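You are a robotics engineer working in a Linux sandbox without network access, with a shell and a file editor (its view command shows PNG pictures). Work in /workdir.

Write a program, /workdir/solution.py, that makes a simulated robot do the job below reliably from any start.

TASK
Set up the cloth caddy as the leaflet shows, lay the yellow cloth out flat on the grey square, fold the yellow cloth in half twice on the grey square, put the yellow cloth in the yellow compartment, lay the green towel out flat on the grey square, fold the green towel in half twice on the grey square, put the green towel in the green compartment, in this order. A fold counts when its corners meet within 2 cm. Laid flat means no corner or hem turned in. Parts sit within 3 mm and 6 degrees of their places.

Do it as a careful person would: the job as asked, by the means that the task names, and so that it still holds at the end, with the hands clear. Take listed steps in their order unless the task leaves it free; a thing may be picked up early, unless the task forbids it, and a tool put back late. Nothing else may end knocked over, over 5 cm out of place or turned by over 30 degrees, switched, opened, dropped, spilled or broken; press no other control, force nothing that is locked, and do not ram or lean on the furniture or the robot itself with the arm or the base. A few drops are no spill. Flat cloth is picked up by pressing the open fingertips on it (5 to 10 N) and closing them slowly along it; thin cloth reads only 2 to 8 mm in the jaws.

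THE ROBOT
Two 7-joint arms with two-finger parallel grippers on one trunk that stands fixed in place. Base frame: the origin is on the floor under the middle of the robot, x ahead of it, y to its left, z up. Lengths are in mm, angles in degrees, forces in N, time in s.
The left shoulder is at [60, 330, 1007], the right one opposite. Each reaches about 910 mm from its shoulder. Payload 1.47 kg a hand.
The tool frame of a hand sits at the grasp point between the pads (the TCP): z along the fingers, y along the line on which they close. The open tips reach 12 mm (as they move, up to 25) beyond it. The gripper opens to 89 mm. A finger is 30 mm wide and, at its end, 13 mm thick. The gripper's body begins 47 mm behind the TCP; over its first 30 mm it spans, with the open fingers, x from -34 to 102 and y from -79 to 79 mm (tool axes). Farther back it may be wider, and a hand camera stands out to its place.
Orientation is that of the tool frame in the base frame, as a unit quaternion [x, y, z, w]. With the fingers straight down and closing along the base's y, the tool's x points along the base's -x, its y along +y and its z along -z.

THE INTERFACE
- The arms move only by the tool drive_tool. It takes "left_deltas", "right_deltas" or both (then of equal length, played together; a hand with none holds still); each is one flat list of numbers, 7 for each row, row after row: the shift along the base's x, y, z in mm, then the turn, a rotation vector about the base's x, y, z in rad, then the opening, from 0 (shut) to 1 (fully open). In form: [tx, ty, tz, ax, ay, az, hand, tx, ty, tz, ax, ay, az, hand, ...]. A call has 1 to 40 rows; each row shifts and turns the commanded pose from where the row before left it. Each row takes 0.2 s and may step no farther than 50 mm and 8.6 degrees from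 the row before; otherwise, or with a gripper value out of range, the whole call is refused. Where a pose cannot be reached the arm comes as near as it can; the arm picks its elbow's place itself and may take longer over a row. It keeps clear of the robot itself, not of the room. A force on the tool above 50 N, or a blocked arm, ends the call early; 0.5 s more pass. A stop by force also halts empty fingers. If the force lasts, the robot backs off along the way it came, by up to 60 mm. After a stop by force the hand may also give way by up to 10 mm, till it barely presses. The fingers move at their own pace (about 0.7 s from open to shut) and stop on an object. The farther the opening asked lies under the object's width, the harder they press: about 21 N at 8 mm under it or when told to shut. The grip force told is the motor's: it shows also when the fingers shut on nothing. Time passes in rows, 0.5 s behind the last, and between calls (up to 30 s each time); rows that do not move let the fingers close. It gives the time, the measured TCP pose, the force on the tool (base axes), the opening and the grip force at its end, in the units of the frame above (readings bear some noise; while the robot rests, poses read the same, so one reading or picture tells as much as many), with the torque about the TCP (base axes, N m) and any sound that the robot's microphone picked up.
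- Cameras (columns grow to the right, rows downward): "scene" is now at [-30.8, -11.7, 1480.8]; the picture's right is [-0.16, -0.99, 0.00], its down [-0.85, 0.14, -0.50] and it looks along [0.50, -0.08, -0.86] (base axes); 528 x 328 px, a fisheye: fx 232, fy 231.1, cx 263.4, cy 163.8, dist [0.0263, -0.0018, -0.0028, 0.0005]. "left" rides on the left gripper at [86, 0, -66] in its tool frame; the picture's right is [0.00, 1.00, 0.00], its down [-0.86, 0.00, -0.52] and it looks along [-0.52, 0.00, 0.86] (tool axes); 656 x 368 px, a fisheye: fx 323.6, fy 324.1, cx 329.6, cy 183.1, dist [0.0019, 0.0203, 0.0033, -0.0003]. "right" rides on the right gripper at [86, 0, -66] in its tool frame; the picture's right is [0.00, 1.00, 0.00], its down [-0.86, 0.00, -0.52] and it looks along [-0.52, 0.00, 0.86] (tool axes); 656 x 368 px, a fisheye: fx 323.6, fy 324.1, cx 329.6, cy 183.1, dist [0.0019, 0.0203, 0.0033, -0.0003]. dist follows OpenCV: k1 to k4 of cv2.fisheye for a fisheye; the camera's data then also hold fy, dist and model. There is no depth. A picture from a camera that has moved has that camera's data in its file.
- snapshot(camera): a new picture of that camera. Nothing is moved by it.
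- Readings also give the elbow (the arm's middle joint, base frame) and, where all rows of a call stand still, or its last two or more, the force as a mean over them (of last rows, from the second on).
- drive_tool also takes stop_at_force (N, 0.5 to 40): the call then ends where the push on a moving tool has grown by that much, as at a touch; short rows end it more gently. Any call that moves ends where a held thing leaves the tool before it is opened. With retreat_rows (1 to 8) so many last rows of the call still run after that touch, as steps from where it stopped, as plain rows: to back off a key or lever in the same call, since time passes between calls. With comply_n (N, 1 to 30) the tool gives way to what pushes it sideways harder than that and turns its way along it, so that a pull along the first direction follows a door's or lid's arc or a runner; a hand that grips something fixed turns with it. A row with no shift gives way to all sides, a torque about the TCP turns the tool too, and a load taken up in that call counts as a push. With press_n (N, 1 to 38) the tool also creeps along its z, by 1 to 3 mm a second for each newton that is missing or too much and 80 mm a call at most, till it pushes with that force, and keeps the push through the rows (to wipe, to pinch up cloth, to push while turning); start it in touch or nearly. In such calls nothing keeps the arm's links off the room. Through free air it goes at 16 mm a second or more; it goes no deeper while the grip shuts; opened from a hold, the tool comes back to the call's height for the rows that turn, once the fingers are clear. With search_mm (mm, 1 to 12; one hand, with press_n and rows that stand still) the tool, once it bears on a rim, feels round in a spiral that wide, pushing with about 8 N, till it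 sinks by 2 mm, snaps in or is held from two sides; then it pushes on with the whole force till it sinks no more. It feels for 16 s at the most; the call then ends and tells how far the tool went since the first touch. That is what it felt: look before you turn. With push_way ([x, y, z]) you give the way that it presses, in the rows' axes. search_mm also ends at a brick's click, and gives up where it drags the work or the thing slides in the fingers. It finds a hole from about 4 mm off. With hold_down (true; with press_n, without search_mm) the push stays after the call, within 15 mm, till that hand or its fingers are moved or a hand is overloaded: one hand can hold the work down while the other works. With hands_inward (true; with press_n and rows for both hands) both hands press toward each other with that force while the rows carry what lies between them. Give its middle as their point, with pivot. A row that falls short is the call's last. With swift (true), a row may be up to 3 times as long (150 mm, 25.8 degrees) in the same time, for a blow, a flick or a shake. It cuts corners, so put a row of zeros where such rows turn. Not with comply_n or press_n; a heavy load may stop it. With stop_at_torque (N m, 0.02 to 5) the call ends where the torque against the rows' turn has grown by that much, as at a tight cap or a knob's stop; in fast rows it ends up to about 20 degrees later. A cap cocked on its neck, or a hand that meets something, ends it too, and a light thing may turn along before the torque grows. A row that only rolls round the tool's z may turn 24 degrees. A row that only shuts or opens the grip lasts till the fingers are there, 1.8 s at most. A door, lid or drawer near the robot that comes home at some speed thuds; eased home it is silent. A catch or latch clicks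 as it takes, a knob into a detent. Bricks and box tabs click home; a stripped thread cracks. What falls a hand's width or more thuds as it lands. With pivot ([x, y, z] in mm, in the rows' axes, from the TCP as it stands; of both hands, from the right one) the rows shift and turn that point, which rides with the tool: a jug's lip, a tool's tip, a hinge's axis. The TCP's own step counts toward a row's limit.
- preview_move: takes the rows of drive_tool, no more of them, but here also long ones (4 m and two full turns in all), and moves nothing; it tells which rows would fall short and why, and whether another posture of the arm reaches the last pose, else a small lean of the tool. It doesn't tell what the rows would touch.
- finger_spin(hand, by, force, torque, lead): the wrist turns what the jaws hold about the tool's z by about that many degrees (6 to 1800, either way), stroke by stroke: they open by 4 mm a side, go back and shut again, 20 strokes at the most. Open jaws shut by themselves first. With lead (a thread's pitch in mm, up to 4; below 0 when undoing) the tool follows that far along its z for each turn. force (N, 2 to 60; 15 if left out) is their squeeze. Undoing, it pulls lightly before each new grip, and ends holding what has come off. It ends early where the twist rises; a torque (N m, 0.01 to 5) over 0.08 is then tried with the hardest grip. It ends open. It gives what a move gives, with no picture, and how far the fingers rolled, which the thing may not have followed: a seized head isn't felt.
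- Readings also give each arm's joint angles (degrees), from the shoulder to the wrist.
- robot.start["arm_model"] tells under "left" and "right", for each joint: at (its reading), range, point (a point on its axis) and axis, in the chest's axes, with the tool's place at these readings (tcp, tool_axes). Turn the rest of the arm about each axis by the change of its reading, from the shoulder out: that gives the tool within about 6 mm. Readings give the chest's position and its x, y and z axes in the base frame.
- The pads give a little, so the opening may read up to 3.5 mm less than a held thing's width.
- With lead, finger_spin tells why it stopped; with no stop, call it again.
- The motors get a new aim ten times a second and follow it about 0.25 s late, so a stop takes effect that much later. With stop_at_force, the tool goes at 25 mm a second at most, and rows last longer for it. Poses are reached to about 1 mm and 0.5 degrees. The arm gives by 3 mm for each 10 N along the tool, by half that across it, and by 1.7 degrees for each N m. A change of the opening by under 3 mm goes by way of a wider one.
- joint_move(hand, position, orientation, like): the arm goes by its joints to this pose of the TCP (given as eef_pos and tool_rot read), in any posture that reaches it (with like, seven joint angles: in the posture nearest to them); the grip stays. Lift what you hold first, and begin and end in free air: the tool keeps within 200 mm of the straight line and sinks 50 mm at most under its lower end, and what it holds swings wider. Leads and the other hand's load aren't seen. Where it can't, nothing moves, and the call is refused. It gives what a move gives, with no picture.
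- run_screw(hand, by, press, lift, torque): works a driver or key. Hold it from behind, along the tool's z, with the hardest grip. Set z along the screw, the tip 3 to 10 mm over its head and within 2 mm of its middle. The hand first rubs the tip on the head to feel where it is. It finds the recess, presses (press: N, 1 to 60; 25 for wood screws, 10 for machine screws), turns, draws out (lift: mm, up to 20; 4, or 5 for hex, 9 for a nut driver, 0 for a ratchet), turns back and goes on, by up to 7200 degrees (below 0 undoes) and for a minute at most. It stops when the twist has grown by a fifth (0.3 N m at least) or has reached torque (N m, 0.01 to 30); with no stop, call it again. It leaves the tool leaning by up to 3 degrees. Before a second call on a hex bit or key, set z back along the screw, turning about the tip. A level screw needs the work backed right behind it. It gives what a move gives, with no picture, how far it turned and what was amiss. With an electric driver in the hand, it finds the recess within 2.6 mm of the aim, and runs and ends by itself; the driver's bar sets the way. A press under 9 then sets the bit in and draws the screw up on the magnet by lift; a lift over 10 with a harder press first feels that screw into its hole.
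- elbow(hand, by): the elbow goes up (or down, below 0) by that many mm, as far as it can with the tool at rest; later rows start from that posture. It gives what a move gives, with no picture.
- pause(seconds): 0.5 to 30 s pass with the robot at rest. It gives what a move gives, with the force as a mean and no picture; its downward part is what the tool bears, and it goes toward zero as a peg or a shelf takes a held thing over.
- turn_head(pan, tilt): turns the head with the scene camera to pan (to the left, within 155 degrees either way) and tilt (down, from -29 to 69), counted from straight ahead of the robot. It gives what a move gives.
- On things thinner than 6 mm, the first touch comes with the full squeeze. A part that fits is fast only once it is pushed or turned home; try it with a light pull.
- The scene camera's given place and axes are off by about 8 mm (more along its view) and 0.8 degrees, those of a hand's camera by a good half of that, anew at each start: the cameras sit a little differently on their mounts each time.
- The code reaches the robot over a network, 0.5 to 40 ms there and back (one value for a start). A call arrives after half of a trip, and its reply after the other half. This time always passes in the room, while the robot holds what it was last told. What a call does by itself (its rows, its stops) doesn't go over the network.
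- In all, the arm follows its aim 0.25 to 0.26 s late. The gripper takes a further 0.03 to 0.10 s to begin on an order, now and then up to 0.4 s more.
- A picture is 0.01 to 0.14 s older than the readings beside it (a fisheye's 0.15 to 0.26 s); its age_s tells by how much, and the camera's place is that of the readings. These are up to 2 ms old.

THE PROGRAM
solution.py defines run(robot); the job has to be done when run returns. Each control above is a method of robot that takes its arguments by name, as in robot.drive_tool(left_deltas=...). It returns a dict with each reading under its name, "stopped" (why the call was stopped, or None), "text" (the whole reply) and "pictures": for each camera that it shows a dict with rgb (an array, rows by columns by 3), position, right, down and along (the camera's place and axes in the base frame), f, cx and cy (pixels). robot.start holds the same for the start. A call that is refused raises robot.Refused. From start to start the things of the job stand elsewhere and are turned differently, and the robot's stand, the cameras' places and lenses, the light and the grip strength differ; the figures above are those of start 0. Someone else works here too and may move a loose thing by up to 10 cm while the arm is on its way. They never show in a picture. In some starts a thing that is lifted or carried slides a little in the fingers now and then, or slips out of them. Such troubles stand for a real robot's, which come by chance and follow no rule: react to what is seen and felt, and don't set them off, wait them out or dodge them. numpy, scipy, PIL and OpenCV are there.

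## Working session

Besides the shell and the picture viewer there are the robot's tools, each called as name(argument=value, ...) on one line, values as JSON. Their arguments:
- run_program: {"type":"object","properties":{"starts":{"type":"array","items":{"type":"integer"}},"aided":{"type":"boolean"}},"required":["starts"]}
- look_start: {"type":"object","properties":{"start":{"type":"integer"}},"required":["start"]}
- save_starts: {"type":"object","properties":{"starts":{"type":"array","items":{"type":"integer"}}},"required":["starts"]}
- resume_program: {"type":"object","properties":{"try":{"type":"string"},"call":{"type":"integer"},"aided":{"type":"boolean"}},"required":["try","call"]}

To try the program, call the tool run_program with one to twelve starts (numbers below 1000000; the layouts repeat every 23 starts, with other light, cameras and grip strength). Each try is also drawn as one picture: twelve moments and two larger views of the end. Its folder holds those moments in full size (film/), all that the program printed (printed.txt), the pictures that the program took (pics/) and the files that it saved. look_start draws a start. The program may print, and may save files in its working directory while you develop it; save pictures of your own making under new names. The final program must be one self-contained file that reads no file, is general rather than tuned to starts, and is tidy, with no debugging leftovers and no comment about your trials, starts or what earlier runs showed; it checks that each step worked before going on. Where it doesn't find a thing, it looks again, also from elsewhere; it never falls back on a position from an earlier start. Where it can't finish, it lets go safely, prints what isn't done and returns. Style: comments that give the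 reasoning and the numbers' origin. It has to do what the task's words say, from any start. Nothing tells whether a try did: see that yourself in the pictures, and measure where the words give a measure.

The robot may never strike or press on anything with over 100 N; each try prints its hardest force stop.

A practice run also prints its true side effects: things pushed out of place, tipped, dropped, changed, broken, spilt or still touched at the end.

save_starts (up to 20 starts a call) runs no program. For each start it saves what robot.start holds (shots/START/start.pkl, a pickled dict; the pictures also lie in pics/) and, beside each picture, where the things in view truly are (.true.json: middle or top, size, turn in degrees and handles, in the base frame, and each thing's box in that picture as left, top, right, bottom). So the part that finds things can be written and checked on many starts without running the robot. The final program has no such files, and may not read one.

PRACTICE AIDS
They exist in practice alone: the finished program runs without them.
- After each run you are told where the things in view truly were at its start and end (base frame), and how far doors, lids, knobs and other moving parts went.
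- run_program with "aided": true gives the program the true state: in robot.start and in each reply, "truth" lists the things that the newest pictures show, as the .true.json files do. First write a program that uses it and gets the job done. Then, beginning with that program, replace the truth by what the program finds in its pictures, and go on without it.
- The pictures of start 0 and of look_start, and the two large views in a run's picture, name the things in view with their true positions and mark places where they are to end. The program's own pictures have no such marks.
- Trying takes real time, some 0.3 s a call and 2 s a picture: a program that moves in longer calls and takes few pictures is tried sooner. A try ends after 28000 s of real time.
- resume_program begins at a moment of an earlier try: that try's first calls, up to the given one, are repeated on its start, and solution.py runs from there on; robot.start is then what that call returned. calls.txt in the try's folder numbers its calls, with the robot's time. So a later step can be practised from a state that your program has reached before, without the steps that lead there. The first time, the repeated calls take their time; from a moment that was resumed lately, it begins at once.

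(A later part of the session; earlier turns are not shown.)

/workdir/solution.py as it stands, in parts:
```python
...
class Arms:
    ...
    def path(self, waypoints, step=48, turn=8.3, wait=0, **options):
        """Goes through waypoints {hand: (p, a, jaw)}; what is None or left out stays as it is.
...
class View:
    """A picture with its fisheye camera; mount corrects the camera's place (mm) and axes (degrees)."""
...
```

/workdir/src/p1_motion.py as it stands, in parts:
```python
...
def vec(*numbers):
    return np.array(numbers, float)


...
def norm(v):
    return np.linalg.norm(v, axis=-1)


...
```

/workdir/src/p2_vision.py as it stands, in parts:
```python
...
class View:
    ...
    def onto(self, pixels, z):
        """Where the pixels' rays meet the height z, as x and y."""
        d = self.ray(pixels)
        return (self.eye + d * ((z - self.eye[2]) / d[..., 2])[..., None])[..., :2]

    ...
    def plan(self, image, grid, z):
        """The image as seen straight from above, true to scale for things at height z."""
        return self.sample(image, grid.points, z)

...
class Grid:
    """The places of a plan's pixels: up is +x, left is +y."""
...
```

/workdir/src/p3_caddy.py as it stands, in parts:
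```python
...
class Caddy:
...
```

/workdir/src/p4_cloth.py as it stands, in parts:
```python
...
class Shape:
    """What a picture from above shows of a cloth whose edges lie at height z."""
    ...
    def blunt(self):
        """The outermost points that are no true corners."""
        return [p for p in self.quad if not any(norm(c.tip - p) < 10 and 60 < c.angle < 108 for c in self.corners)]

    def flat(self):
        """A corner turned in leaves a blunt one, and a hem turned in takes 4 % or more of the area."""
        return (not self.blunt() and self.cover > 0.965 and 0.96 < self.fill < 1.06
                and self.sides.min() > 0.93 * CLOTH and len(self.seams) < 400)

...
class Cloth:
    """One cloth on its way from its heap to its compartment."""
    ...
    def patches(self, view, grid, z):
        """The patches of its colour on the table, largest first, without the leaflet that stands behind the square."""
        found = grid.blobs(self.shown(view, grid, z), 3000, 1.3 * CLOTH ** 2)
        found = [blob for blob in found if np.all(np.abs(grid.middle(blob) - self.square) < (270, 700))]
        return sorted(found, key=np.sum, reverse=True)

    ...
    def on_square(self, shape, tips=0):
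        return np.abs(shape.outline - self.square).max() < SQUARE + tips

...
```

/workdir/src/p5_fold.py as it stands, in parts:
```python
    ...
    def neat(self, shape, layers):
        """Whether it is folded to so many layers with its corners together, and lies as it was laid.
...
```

run_program(starts=[176,177,181,183,207,208,209,210,211,212,213,214])

```text
start 176: the program ran to its end; ended at 1655 s after 884 calls; force stops 0; side effects: none; picture: runs/038_start176/film.png
truly, at the start (base frame, mm): divider middle [680.0, -446.0, 770.0], turned -6.0 degrees; yellow marker peg middle [539.0, -537.0, 761.0], turned -168.0 degrees; green marker peg middle [458.0, -406.0, 751.0], turned 28.0 degrees; yellow cloth middle [540.0, 296.0, 756.0]; grey square top [605.0, 45.0, 740.0], turned -90.0 degrees; yellow compartment top [526.0, -250.0, 744.0], turned -90.0 degrees; green towel middle [791.0, 350.0, 759.0]; green compartment top [714.0, -250.0, 744.0], turned -90.0 degrees; cloth caddy middle [620.0, -263.0, 762.0], turned -90.0 degrees; marker holder middle [480.0, -465.0, 749.0], turned -69.0 degrees
truly, at the end (base frame, mm): divider middle [618.0, -254.0, 769.0], turned 90.0 degrees; yellow marker peg middle [546.0, -360.0, 777.0], turned -55.0 degrees; green marker peg middle [687.0, -361.0, 777.0], turned -169.0 degrees; yellow cloth middle [514.0, 3.0, 747.0]; grey square top [605.0, 45.0, 740.0], turned -90.0 degrees; yellow compartment top [523.0, -253.0, 744.0], turned -90.0 degrees; green towel middle [790.0, 351.0, 758.0]; green compartment top [711.0, -254.0, 744.0], turned -90.0 degrees; marker holder middle [480.0, -465.0, 749.0], turned -69.0 degrees; cloth caddy middle [617.0, -266.0, 762.0], turned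 -90.0 degrees; slotted rest middle [680.0, -446.0, 748.0], turned -6.0 degrees
Stopped: the yellow cloth could not be laid flat. Not done: the yellow cloth, the green towel.

start 177: the program ran to its end; ended at 937 s after 490 calls; force stops 0; side effects: none; picture: runs/038_start177/film.png
truly, at the start (base frame, mm): divider middle [684.0, -427.0, 770.0], turned -26.0 degrees; yellow marker peg middle [521.0, -526.0, 761.0], turned -6.0 degrees; green marker peg middle [577.0, -564.0, 761.0], turned -50.0 degrees; yellow cloth middle [541.0, 349.0, 756.0]; grey square top [605.0, 45.0, 740.0], turned -90.0 degrees; yellow compartment top [526.0, -250.0, 744.0], turned -90.0 degrees; green towel middle [797.0, 365.0, 758.0]; green compartment top [714.0, -250.0, 744.0], turned -90.0 degrees; marker holder middle [525.0, -430.0, 749.0], turned -90.0 degrees
truly, at the end (base frame, mm): divider middle [620.0, -251.0, 769.0], turned 90.0 degrees; yellow marker peg middle [550.0, -357.0, 777.0], turned 106.0 degrees; green marker peg middle [690.0, -357.0, 777.0], turned 65.0 degrees; yellow cloth middle [528.0, -251.0, 750.0]; grey square top [605.0, 45.0, 740.0], turned -90.0 degrees; yellow compartment top [526.0, -250.0, 744.0], turned -90.0 degrees; green towel middle [714.0, -249.0, 758.0]; green compartment top [714.0, -250.0, 744.0], turned -90.0 degrees; marker holder middle [525.0, -430.0, 749.0], turned -90.0 degrees; cloth caddy middle [620.0, -263.0, 762.0], turned -90.0 degrees; slotted rest middle [684.0, -427.0, 748.0], turned -26.0 degrees
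The caddy is set up, and both cloths lie folded in their compartments.

start 181: the program ran to its end; ended at 882 s after 489 calls; force stops 0; side effects: none; picture: runs/038_start181/film.png
truly, at the start (base frame, mm): divider middle [697.0, -438.0, 770.0], turned -24.0 degrees; yellow marker peg middle [745.0, -510.0, 761.0], turned 4.0 degrees; green marker peg middle [527.0, -477.0, 761.0], turned -56.0 degrees; yellow cloth middle [530.0, 332.0, 757.0]; grey square top [605.0, 45.0, 740.0], turned -90.0 degrees; yellow compartment top [526.0, -250.0, 744.0], turned -90.0 degrees; green towel middle [803.0, 393.0, 759.0]; green compartment top [714.0, -250.0, 744.0], turned -90.0 degrees; cloth caddy middle [620.0, -263.0, 762.0], turned -90.0 degrees; marker holder middle [525.0, -430.0, 749.0], turned -90.0 degrees; slotted rest middle [697.0, -438.0, 748.0], turned -24.0 degrees
truly, at the end (base frame, mm): divider middle [620.0, -251.0, 769.0], turned 90.0 degrees; yellow marker peg middle [550.0, -357.0, 777.0], turned 108.0 degrees; green marker peg middle [689.0, -357.0, 777.0], turned 51.0 degrees; yellow cloth middle [524.0, -244.0, 749.0]; grey square top [605.0, 45.0, 740.0], turned -90.0 degrees; yellow compartment top [526.0, -251.0, 744.0], turned -90.0 degrees; green towel middle [718.0, -247.0, 757.0]; green compartment top [714.0, -251.0, 744.0], turned -90.0 degrees; marker holder middle [525.0, -430.0, 749.0], turned -90.0 degrees; cloth caddy middle [620.0, -264.0, 762.0], turned -90.0 degrees; slotted rest middle [697.0, -437.0, 748.0], turned -23.0 degrees
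The caddy is set up, and both cloths lie folded in their compartments.

start 183: the program ran to its end; ended at 554 s after 301 calls; force stops 0; side effects: none; picture: runs/038_start183/film.png
truly, at the start (base frame, mm): divider middle [721.0, -524.0, 770.0], turned 11.0 degrees; yellow marker peg middle [618.0, -579.0, 761.0], turned 19.0 degrees; green marker peg middle [568.0, -661.0, 761.0], turned -18.0 degrees; yellow cloth middle [544.0, 277.0, 760.0]; grey square top [605.0, -55.0, 740.0], turned -90.0 degrees; yellow compartment top [526.0, -350.0, 744.0], turned -90.0 degrees; green towel middle [794.0, 297.0, 759.0]; green compartment top [714.0, -350.0, 744.0], turned -90.0 degrees; marker holder middle [525.0, -530.0, 749.0], turned -90.0 degrees
truly, at the end (base frame, mm): divider middle [620.0, -351.0, 769.0], turned 90.0 degrees; yellow marker peg middle [550.0, -457.0, 777.0], turned 132.0 degrees; green marker peg middle [690.0, -458.0, 777.0], turned 104.0 degrees; yellow cloth middle [527.0, -346.0, 750.0]; grey square top [605.0, -55.0, 740.0], turned -90.0 degrees; yellow compartment top [526.0, -350.0, 744.0], turned -90.0 degrees; green towel middle [714.0, -351.0, 757.0]; green compartment top [714.0, -350.0, 744.0], turned -90.0 degrees; marker holder middle [525.0, -530.0, 749.0], turned -90.0 degrees; cloth caddy middle [620.0, -363.0, 762.0], turned -90.0 degrees; slotted rest middle [721.0, -526.0, 748.0], turned 11.0 degrees
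The caddy is set up, and both cloths lie folded in their compartments.

start 207: the program ran to its end; ended at 628 s after 327 calls; force stops 0; side effects: none; picture: runs/038_start207/film.png
truly, at the start (base frame, mm): divider middle [739.0, -521.0, 770.0], turned -7.0 degrees; yellow marker peg middle [590.0, -596.0, 761.0], turned 106.0 degrees; green marker peg middle [582.0, -530.0, 761.0], turned 14.0 degrees; yellow cloth middle [539.0, 218.0, 762.0]; grey square top [605.0, -5.0, 740.0], turned -90.0 degrees; yellow compartment top [526.0, -300.0, 744.0], turned -90.0 degrees; green towel middle [786.0, 354.0, 759.0]; green compartment top [714.0, -300.0, 744.0], turned -90.0 degrees; cloth caddy middle [620.0, -313.0, 762.0], turned -90.0 degrees; marker holder middle [525.0, -480.0, 749.0], turned -90.0 degrees; slotted rest middle [739.0, -521.0, 748.0], turned -7.0 degrees
truly, at the end (base frame, mm): divider middle [619.0, -304.0, 769.0], turned 90.0 degrees; yellow marker peg middle [549.0, -409.0, 777.0], turned -138.0 degrees; green marker peg middle [689.0, -409.0, 777.0], turned 124.0 degrees; yellow cloth middle [526.0, -296.0, 750.0]; grey square top [605.0, -5.0, 740.0], turned -90.0 degrees; yellow compartment top [525.0, -303.0, 744.0], turned -90.0 degrees; green towel middle [710.0, -306.0, 756.0]; green compartment top [713.0, -303.0, 744.0], turned -90.0 degrees; marker holder middle [525.0, -480.0, 749.0], turned -90.0 degrees; cloth caddy middle [619.0, -316.0, 762.0], turned -90.0 degrees; slotted rest middle [739.0, -521.0, 748.0], turned -7.0 degrees
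The caddy is set up, and both cloths lie folded in their compartments.

start 208: the program ran to its end; ended at 1980 s after 1016 calls; force stops 0; side effects: none; picture: runs/038_start208/film.png
truly, at the start (base frame, mm): divider middle [724.0, -602.0, 770.0], turned -1.0 degrees; yellow marker peg middle [625.0, -657.0, 761.0], turned -112.0 degrees; green marker peg middle [431.0, -628.0, 761.0], turned -150.0 degrees; yellow cloth middle [537.0, 207.0, 757.0]; grey square top [605.0, -105.0, 740.0], turned -90.0 degrees; yellow compartment top [526.0, -400.0, 744.0], turned -90.0 degrees; green towel middle [773.0, 208.0, 758.0]; green compartment top [714.0, -400.0, 744.0], turned -90.0 degrees; marker holder middle [525.0, -580.0, 749.0], turned -90.0 degrees
truly, at the end (base frame, mm): divider middle [620.0, -401.0, 769.0], turned 90.0 degrees; yellow marker peg middle [550.0, -508.0, 777.0], turned 10.0 degrees; green marker peg middle [690.0, -507.0, 777.0], turned -20.0 degrees; yellow cloth middle [606.0, -117.0, 742.0]; grey square top [605.0, -105.0, 740.0], turned -90.0 degrees; yellow compartment top [526.0, -400.0, 744.0], turned -90.0 degrees; green towel middle [772.0, 209.0, 758.0]; green compartment top [714.0, -401.0, 744.0], turned -90.0 degrees; cloth caddy middle [620.0, -414.0, 762.0], turned -90.0 degrees; marker holder middle [525.0, -580.0, 749.0], turned -90.0 degrees; slotted rest middle [724.0, -602.0, 748.0], turned -1.0 degrees
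Stopped: the yellow cloth could not be laid flat. Not done: the yellow cloth, the green towel.

start 209: the program ran to its end; ended at 618 s after 333 calls; force stops 0; side effects: none; picture: runs/038_start209/film.png
truly, at the start (base frame, mm): divider middle [714.0, -561.0, 770.0], turned 34.0 degrees; yellow marker peg middle [417.0, -567.0, 761.0], turned -145.0 degrees; green marker peg middle [548.0, -619.0, 751.0], turned -39.0 degrees; yellow cloth middle [536.0, 214.0, 755.0]; grey square top [605.0, -55.0, 740.0], turned -90.0 degrees; yellow compartment top [526.0, -350.0, 744.0], turned -90.0 degrees; green towel middle [789.0, 264.0, 757.0]; green compartment top [714.0, -350.0, 744.0], turned -90.0 degrees; cloth caddy middle [620.0, -363.0, 762.0], turned -90.0 degrees; marker holder middle [568.0, -562.0, 749.0], turned -123.0 degrees
truly, at the end (base frame, mm): divider middle [619.0, -356.0, 769.0], turned 90.0 degrees; yellow marker peg middle [549.0, -461.0, 777.0], turned -22.0 degrees; green marker peg middle [689.0, -462.0, 777.0], turned -81.0 degrees; yellow cloth middle [525.0, -350.0, 749.0]; grey square top [605.0, -55.0, 740.0], turned -90.0 degrees; yellow compartment top [526.0, -355.0, 744.0], turned -90.0 degrees; green towel middle [714.0, -357.0, 758.0]; green compartment top [714.0, -355.0, 744.0], turned -90.0 degrees; cloth caddy middle [619.0, -368.0, 762.0], turned -90.0 degrees; marker holder middle [568.0, -562.0, 749.0], turned -123.0 degrees; slotted rest middle [714.0, -561.0, 748.0], turned 34.0 degrees
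The caddy is set up, and both cloths lie folded in their compartments.

start 210: the program ran to its end; ended at 2005 s after 1074 calls; force stops 0; side effects: none; picture: runs/038_start210/film.png
truly, at the start (base frame, mm): divider middle [739.0, -569.0, 770.0], turned -24.0 degrees; yellow marker peg middle [510.0, -583.0, 761.0], turned -26.0 degrees; green marker peg middle [438.0, -555.0, 761.0], turned 67.0 degrees; yellow cloth middle [514.0, 287.0, 757.0]; grey square top [605.0, -55.0, 740.0], turned -90.0 degrees; yellow compartment top [526.0, -350.0, 744.0], turned -90.0 degrees; green towel middle [769.0, 258.0, 758.0]; green compartment top [714.0, -350.0, 744.0], turned -90.0 degrees; marker holder middle [525.0, -530.0, 749.0], turned -90.0 degrees
truly, at the end (base frame, mm): divider middle [620.0, -351.0, 769.0], turned 90.0 degrees; yellow marker peg middle [549.0, -457.0, 777.0], turned 96.0 degrees; green marker peg middle [690.0, -457.0, 777.0], turned -102.0 degrees; yellow cloth middle [524.0, -346.0, 752.0]; grey square top [605.0, -55.0, 740.0], turned -90.0 degrees; yellow compartment top [526.0, -350.0, 744.0], turned -90.0 degrees; green towel middle [591.0, -54.0, 743.0]; green compartment top [714.0, -350.0, 744.0], turned -90.0 degrees; marker holder middle [525.0, -530.0, 749.0], turned -90.0 degrees; cloth caddy middle [620.0, -363.0, 762.0], turned -90.0 degrees; slotted rest middle [739.0, -569.0, 748.0], turned -24.0 degrees
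Stopped: the green cloth has taken too long. Not done: the green towel.

start 211: the program ran to its end; ended at 1512 s after 805 calls; force stops 0; side effects: none; picture: runs/038_start211/film.png
truly, at the start (base frame, mm): divider middle [729.0, -552.0, 770.0], turned -1.0 degrees; yellow marker peg middle [555.0, -589.0, 761.0], turned -112.0 degrees; green marker peg middle [453.0, -551.0, 761.0], turned 149.0 degrees; yellow cloth middle [547.0, 284.0, 758.0]; grey square top [605.0, -55.0, 740.0], turned -90.0 degrees; yellow compartment top [526.0, -350.0, 744.0], turned -90.0 degrees; green towel middle [781.0, 273.0, 759.0]; green compartment top [714.0, -350.0, 744.0], turned -90.0 degrees; marker holder middle [525.0, -530.0, 749.0], turned -90.0 degrees
truly, at the end (base frame, mm): divider middle [620.0, -351.0, 769.0], turned 90.0 degrees; yellow marker peg middle [550.0, -457.0, 777.0], turned 7.0 degrees; green marker peg middle [690.0, -457.0, 777.0], turned -92.0 degrees; yellow cloth middle [675.0, -93.0, 745.0]; grey square top [605.0, -55.0, 740.0], turned -90.0 degrees; yellow compartment top [526.0, -350.0, 744.0], turned -90.0 degrees; green towel middle [779.0, 274.0, 759.0]; green compartment top [714.0, -350.0, 744.0], turned -90.0 degrees; marker holder middle [525.0, -530.0, 749.0], turned -90.0 degrees; cloth caddy middle [620.0, -363.0, 762.0], turned -90.0 degrees; slotted rest middle [729.0, -552.0, 748.0], turned -1.0 degrees
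Stopped: the yellow cloth could not be laid flat. Not done: the yellow cloth, the green towel.

start 212: the program ran to its end; ended at 986 s after 538 calls; force stops 1, the hardest at 50 N; side effects: none; picture: runs/038_start212/film.png
truly, at the start (base frame, mm): divider middle [776.0, -426.0, 770.0], turned -3.0 degrees; yellow marker peg middle [614.0, -488.0, 751.0], turned -170.0 degrees; green marker peg middle [729.0, -565.0, 761.0], turned 67.0 degrees; yellow cloth middle [552.0, 352.0, 759.0]; grey square top [605.0, 45.0, 740.0], turned -90.0 degrees; yellow compartment top [526.0, -250.0, 744.0], turned -90.0 degrees; green towel middle [785.0, 368.0, 760.0]; green compartment top [714.0, -250.0, 744.0], turned -90.0 degrees; cloth caddy middle [620.0, -263.0, 762.0], turned -90.0 degrees; marker holder middle [575.0, -426.0, 749.0], turned -75.0 degrees
truly, at the end (base frame, mm): divider middle [620.0, -252.0, 769.0], turned 90.0 degrees; yellow marker peg middle [549.0, -358.0, 777.0], turned -168.0 degrees; green marker peg middle [690.0, -359.0, 777.0], turned 176.0 degrees; yellow cloth middle [524.0, -246.0, 749.0]; grey square top [605.0, 45.0, 740.0], turned -90.0 degrees; yellow compartment top [526.0, -252.0, 744.0], turned -90.0 degrees; green towel middle [719.0, -257.0, 757.0]; green compartment top [714.0, -252.0, 744.0], turned -90.0 degrees; marker holder middle [575.0, -426.0, 749.0], turned -75.0 degrees; cloth caddy middle [620.0, -265.0, 762.0], turned -90.0 degrees; slotted rest middle [776.0, -426.0, 748.0], turned -3.0 degrees
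The caddy is set up, and both cloths lie folded in their compartments.

start 213: the program ran to its end; ended at 700 s after 383 calls; force stops 0; side effects: none; picture: runs/038_start213/film.png
truly, at the start (base frame, mm): divider middle [684.0, -604.0, 770.0], turned 28.0 degrees; yellow marker peg middle [536.0, -552.0, 751.0], turned 172.0 degrees; green marker peg middle [498.0, -684.0, 761.0], turned 165.0 degrees; yellow cloth middle [538.0, 152.0, 756.0]; grey square top [605.0, -105.0, 740.0], turned -90.0 degrees; yellow compartment top [526.0, -400.0, 744.0], turned -90.0 degrees; green towel middle [792.0, 206.0, 758.0]; green compartment top [714.0, -400.0, 744.0], turned -90.0 degrees; cloth caddy middle [620.0, -413.0, 762.0], turned -90.0 degrees
truly, at the end (base frame, mm): divider middle [620.0, -401.0, 769.0], turned 90.0 degrees; yellow marker peg middle [549.0, -507.0, 777.0], turned -86.0 degrees; green marker peg middle [690.0, -508.0, 777.0], turned -66.0 degrees; yellow cloth middle [524.0, -394.0, 750.0]; grey square top [605.0, -105.0, 740.0], turned -90.0 degrees; yellow compartment top [526.0, -400.0, 744.0], turned -90.0 degrees; green towel middle [715.0, -403.0, 758.0]; green compartment top [714.0, -400.0, 744.0], turned -90.0 degrees; cloth caddy middle [620.0, -413.0, 762.0], turned -90.0 degrees; marker holder middle [502.0, -590.0, 749.0], turned -103.0 degrees; slotted rest middle [684.0, -604.0, 748.0], turned 28.0 degrees
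The caddy is set up, and both cloths lie folded in their compartments.

start 214: the program ran to its end; ended at 682 s after 372 calls; force stops 0; side effects: none; picture: runs/038_start214/film.png
truly, at the start (base frame, mm): divider middle [679.0, -523.0, 770.0], turned -1.0 degrees; yellow marker peg middle [655.0, -598.0, 761.0], turned -159.0 degrees; green marker peg middle [486.0, -611.0, 751.0], turned 4.0 degrees; yellow cloth middle [553.0, 173.0, 758.0]; grey square top [605.0, -55.0, 740.0], turned -90.0 degrees; yellow compartment top [526.0, -350.0, 744.0], turned -90.0 degrees; green towel middle [769.0, 284.0, 758.0]; green compartment top [714.0, -350.0, 744.0], turned -90.0 degrees; marker holder middle [480.0, -546.0, 749.0], turned -86.0 degrees
truly, at the end (base frame, mm): divider middle [619.0, -349.0, 769.0], turned 90.0 degrees; yellow marker peg middle [548.0, -456.0, 777.0], turned -44.0 degrees; green marker peg middle [688.0, -457.0, 777.0], turned -76.0 degrees; yellow cloth middle [525.0, -345.0, 749.0]; grey square top [605.0, -55.0, 740.0], turned -90.0 degrees; yellow compartment top [525.0, -349.0, 744.0], turned -90.0 degrees; green towel middle [717.0, -347.0, 757.0]; green compartment top [713.0, -350.0, 744.0], turned -90.0 degrees; marker holder middle [480.0, -546.0, 749.0], turned -86.0 degrees; cloth caddy middle [619.0, -363.0, 762.0], turned -90.0 degrees; slotted rest middle [679.0, -525.0, 748.0], turned -1.0 degrees
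The caddy is set up, and both cloths lie folded in their compartments.
```

```bash
cd /workdir; cp solution.py dev/solution_v38.py; ls runs/038_start176/pics | head -5; ls runs/038_start176/pics | wc -l; cat runs/038_start176/pics/$(ls runs/038_start176/pics | grep json | sed -n 40p); cat > dev/looks.py <<'EOF'
import sys,glob,json,os,numpy as np,cv2
sys.path.insert(0,'/workdir/dev')
import solution_v38 as S
from solution_v38 import *
from PIL import Image
SQ={0:-5,**{k:45 for k in (5,15,16,17,20)},**{k:-105 for k in (1,6,11,12)}}
def pics(run):
    for f in sorted(glob.glob(f'/workdir/runs/{run}/pics/*.png')):
        j=f[:-4]+'.json'
        if os.path.exists(j): yield f,json.load(open(j))
def times(run):
    return [float(l.split()[1]) for l in open(f'/workdir/runs/{run}/calls.txt') if 'snapshot' in l]
def view(f,j):
    j=dict(j.get('camera',j)) if isinstance(j.get('camera'),dict) else dict(j)
    j['rgb']=np.array(Image.open(f).convert('RGB')); return View(j,740,np.zeros(6))
EOF
```

```text
000_left.json
000_left.png
000_right.json
000_right.png
000_scene.json
290
{"position": [548.7, 266.1, 919.6], "right": [0.8776, -0.4792, -0.0039], "down": [-0.4079, -0.7513, 0.5189], "along": [-0.2516, -0.4539, -0.8548], "f": 323.6, "cx": 329.6, "cy": 183.1, "fy": 324.1, "dist": [0.0019, 0.0203, 0.0033, -0.0003], "model": "fisheye", "age_s": 0.18}
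```

```bash
cd /workdir; cat >> dev/looks.py <<'EOF'
def looks(start,run='038'):
    r=f'{run}_start{start}'; sq=vec(605,SQ.get(start%23,-55)); T=times(r); out=[]
    for f,j in pics(r):
        n=int(os.path.basename(f)[:3])
        if n==0 or 'scene' in f: continue
        t=T[n-1] if n-1<len(T) else -1
        z=j['position'][2]-740
        if j['along'][2]>-0.9 or not (abs(z-410)<6 or abs(z-330)<6) or n<15: continue
        v=view(f,j); best=None
        for col in ('yellow','green'):
            c=Cloth(None,col,sq,Caddy(vec(620,sq[1]-295),0)); layers=4 if z<350 else 1; h=c.thick*(layers-.5)
            g=Grid(v.onto(v.centre,0)+(25,0),270); found=c.patches(v,g,h)
            if found:
                s=Shape(v,g,ndi.binary_fill_holes(found[0]),h); d=norm(s.centre-g.centre)
                if best is None or d<best[0]: best=(d,col,s,c,g,h,layers)
        if best: out.append((n,t,v,*best[1:]))
    return sq,out
if __name__=='__main__':
    start=int(sys.argv[1]); sq,out=looks(start); ims=[]
    for n,t,v,col,s,c,g,h,layers in out:
        if len(sys.argv)>2 and not int(sys.argv[2])<=n<=int(sys.argv[3]): continue
        im=v.plan(v.rgb,Grid(sq,230,2),h)[...,::-1].copy()
        cv2.putText(im,f'{n} {t:.0f}s {s.cover:.2f} {"FLAT" if s.flat() else ""}',(3,14),0,0.5,(255,0,255),1); ims.append(im)
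        print(n,round(t),col,layers,'cover',round(s.cover,2),'fill',round(s.fill,2),'sides',s.sides.round(),'blunt',len(s.blunt()),'seams',len(s.seams),'flat',s.flat(),'on',c.on_square(s),'neat',c.neat(s,4 if layers==4 else 2) if s.cover<.6 else '')
    w=8; ims+=[ims[0]*0]*(-len(ims)%w)
    cv2.imwrite(f'/workdir/dev/lk{start}.png',np.vstack([np.hstack(ims[i:i+w]) for i in range(0,len(ims),w)]))
EOF
cd dev; for s in 176 208 211 210; do (python3 looks.py $s > lk$s.txt 2>&1 &) ; done; sleep 25; wc -l lk*.txt; cat lk176.txt
```

```text
0 lk176.txt
0 lk208.txt
0 lk210.txt
0 lk211.txt
0 total
```

View /workdir/dev/lk176.png

```text
The path /workdir/dev/lk176.png does not exist. Please provide a valid path.
```

```bash
cd /workdir/dev; nproc; uptime; for i in $(seq 40); do pgrep -f looks.py >/dev/null || break; sleep 2; done; wc -l lk*.txt; cat lk176.txt
```

```text
2
 08:09:43 up 15:49,  0 users,  load average: 3.35, 0.84, 0.28
   62 lk176.txt
   60 lk208.txt
   67 lk210.txt
   50 lk211.txt
  239 total
18 124 yellow 4 cover 0.34 fill 1.09 sides [134. 183.  98. 243.] blunt 2 seams 3700 flat False on False neat False
36 322 yellow 4 cover 0.37 fill 1.04 sides [163. 170. 111. 233.] blunt 2 seams 4047 flat False on False neat False
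178 -1 yellow 1 cover 0.38 fill 1.01 sides [173. 185. 111. 229.] blunt 1 seams 4108 flat False on False neat False
191 -1 yellow 1 cover 0.47 fill 1.05 sides [247. 142. 201. 164.] blunt 1 seams 2886 flat False on True neat False
217 -1 yellow 1 cover 0.51 fill 1.16 sides [260. 124. 209. 226.] blunt 2 seams 112 flat False on True neat False
220 -1 yellow 1 cover 0.51 fill 1.15 sides [260. 125. 209. 225.] blunt 2 seams 192 flat False on True neat False
245 -1 yellow 1 cover 0.7 fill 1.05 sides [201. 272. 171. 272.] blunt 2 seams 312 flat False on True neat 
257 -1 yellow 1 cover 0.45 fill 0.99 sides [218. 227.  89. 248.] blunt 1 seams 1959 flat False on False neat False
276 -1 yellow 1 cover 0.99 fill 1.08 sides [271. 248. 268. 268.] blunt 1 seams 10 flat False on True neat 
288 -1 yellow 1 cover 0.89 fill 1.07 sides [263. 265. 227. 251.] blunt 0 seams 388 flat False on False neat 
294 -1 yellow 1 cover 0.43 fill 2.38 sides [310.  41. 305.  49.] blunt 3 seams 1150 flat False on False neat False
311 -1 yellow 1 cover 0.42 fill 2.26 sides [318.  29. 307.  63.] blunt 2 seams 3490 flat False on False neat False
326 -1 yellow 1 cover 0.57 fill 2.16 sides [318.  23. 359. 108.] blunt 3 seams 314 flat False on False neat False
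330 -1 yellow 1 cover 0.56 fill 2.21 sides [324.  28. 353.  97.] blunt 2 seams 300 flat False on False neat False
342 -1 yellow 1 cover 0.42 fill 1.27 sides [151. 109. 173. 228.] blunt 2 seams 539 flat False on False neat False
347 -1 yellow 1 cover 0.3 fill 1.65 sides [273.  98. 241.  20.] blunt 1 seams 1882 flat False on False neat False
365 -1 yellow 1 cover 0.43 fill 1.17 sides [187.  78. 287. 205.] blunt 2 seams 4084 flat False on False neat False
368 -1 yellow 1 cover 0.43 fill 1.19 sides [187.  76. 289. 204.] blunt 2 seams 3535 flat False on False neat False
380 -1 yellow 1 cover 0.41 fill 1.11 sides [244.  53. 300. 178.] blunt 2 seams 2916 flat False on True neat False
397 -1 yellow 1 cover 0.99 fill 1.09 sides [268. 275. 251. 259.] blunt 2 seams 5 flat False on True neat 
420 -1 yellow 1 cover 0.99 fill 1.09 sides [277. 267. 245. 262.] blunt 2 seams 0 flat False on False neat 
442 -1 yellow 1 cover 0.94 fill 1.06 sides [274. 273. 249. 243.] blunt 1 seams 112 flat False on True neat 
465 -1 yellow 1 cover 0.99 fill 1.08 sides [271. 274. 248. 266.] blunt 1 seams 0 flat False on True neat 
477 -1 yellow 1 cover 0.9 fill 1.15 sides [265. 251. 239. 223.] blunt 2 seams 366 flat False on False neat 
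482 -1 yellow 1 cover 0.37 fill 1.67 sides [239.  59. 268.  78.] blunt 3 seams 1318 flat False on False neat False
498 -1 yellow 1 cover 0.43 fill 1.2 sides [189.  92. 230. 178.] blunt 1 seams 4265 flat False on False neat False
501 -1 yellow 1 cover 0.41 fill 1.2 sides [189.  88. 232. 177.] blunt 2 seams 4077 flat False on False neat False
513 -1 yellow 1 cover 0.39 fill 1.16 sides [189.  90. 221. 173.] blunt 2 seams 3350 flat False on True neat False
525 -1 yellow 1 cover 0.35 fill 1.08 sides [194. 125. 175. 177.] blunt 2 seams 1968 flat False on False neat False
530 -1 yellow 1 cover 0.41 fill 1.47 sides [307.  87. 218.  98.] blunt 3 seams 1079 flat False on False neat False
548 -1 yellow 1 cover 0.42 fill 1.36 sides [305.  42. 248. 138.] blunt 3 seams 1991 flat False on True neat False
562 -1 yellow 1 cover 0.4 fill 1.13 sides [298.  53. 221. 171.] blunt 2 seams 884 flat False on True neat False
575 -1 yellow 1 cover 0.41 fill 1.41 sides [287. 163. 243.  26.] blunt 3 seams 2815 flat False on False neat False
591 -1 yellow 1 cover 0.38 fill 2.62 sides [356.  29. 331.  41.] blunt 2 seams 2273 flat False on False neat False
594 -1 yellow 1 cover 0.37 fill 2.65 sides [356.  28. 330.  41.] blunt 2 seams 2491 flat False on False neat False
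618 -1 yellow 1 cover 0.36 fill 3.55 sides [312.  26. 323.  26.] blunt 2 seams 2974 flat False on True neat False
621 -1 yellow 1 cover 0.35 fill 2.21 sides [311.  70. 285.  22.] blunt 2 seams 2438 flat False on True neat False
647 -1 yellow 1 cover 0.38 fill 1.0 sides [311. 217. 229.  28.] blunt 2 seams 2644 flat False on False neat False
650 -1 yellow 1 cover 0.38 fill 1.04 sides [316. 214. 226.  25.] blunt 2 seams 2468 flat False on False neat False
662 -1 yellow 1 cover 0.22 fill 1.6 sides [266.  77. 274.   3.] blunt 2 seams 1080 flat False on False neat False
680 -1 yellow 1 cover 0.62 fill 1.03 sides [257. 114. 298. 242.] blunt 2 seams 1873 flat False on False neat 
705 -1 yellow 1 cover 0.77 fill 1.05 sides [231. 271. 182. 286.] blunt 2 seams 1256 flat False on True neat 
716 -1 yellow 1 cover 0.68 fill 1.11 sides [222. 269. 149. 261.] blunt 3 seams 1153 flat False on False neat 
721 -1 yellow 1 cover 0.38 fill 1.47 sides [205. 108. 232.  76.] blunt 3 seams 1479 flat False on False neat False
737 -1 yellow 1 cover 0.65 fill 1.3 sides [240. 249. 282.  66.] blunt 2 seams 1571 flat False on True neat 
740 -1 yellow 1 cover 0.65 fill 1.31 sides [240. 249. 277.  67.] blunt 3 seams 1759 flat False on True neat 
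751 -1 yellow 1 cover 0.41 fill 1.37 sides [212.  76. 226. 142.] blunt 3 seams 1878 flat False on True neat False
756 -1 yellow 1 cover 0.27 fill 1.24 sides [200. 128. 211.  38.] blunt 2 seams 1181 flat False on False neat False
774 -1 yellow 1 cover 0.43 fill 1.0 sides [208.  83. 271. 217.] blunt 2 seams 3335 flat False on True neat False
778 -1 yellow 1 cover 0.43 fill 1.0 sides [209.  82. 269. 218.] blunt 2 seams 2824 flat False on True neat False
802 -1 yellow 1 cover 0.37 fill 1.65 sides [307.  96. 265.  33.] blunt 2 seams 2877 flat False on False neat False
815 -1 yellow 1 cover 0.22 fill 1.92 sides [251.  60. 224.  17.] blunt 2 seams 2695 flat False on False neat False
832 -1 yellow 1 cover 0.57 fill 1.08 sides [201. 106. 270. 265.] blunt 4 seams 4234 flat False on True neat False
852 -1 yellow 1 cover 0.51 fill 1.26 sides [150. 115. 237. 230.] blunt 2 seams 4158 flat False on True neat False
857 -1 yellow 1 cover 0.44 fill 1.37 sides [232. 141. 200.  88.] blunt 2 seams 3460 flat False on False neat False
874 -1 yellow 1 cover 0.45 fill 1.23 sides [240.  71. 272. 152.] blunt 2 seams 3969 flat False on False neat False
877 -1 yellow 1 cover 0.45 fill 1.2 sides [242.  74. 272. 152.] blunt 2 seams 3711 flat False on False neat False
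888 -1 yellow 1 cover 0.35 fill 1.28 sides [199.  74. 267. 118.] blunt 4 seams 3824 flat False on False neat False
894 -1 yellow 1 cover 0.38 fill 1.27 sides [261. 126. 227.  63.] blunt 1 seams 2657 flat False on False neat False
910 -1 yellow 1 cover 0.81 fill 1.13 sides [239. 187. 270. 250.] blunt 2 seams 1869 flat False on False neat 
921 -1 yellow 1 cover 0.79 fill 1.14 sides [219. 244. 215. 238.] blunt 3 seams 820 flat False on False neat 
926 -1 yellow 1 cover 0.35 fill 3.26 sides [310.  21. 312.  31.] blunt 4 seams 843 flat False on False neat False
```

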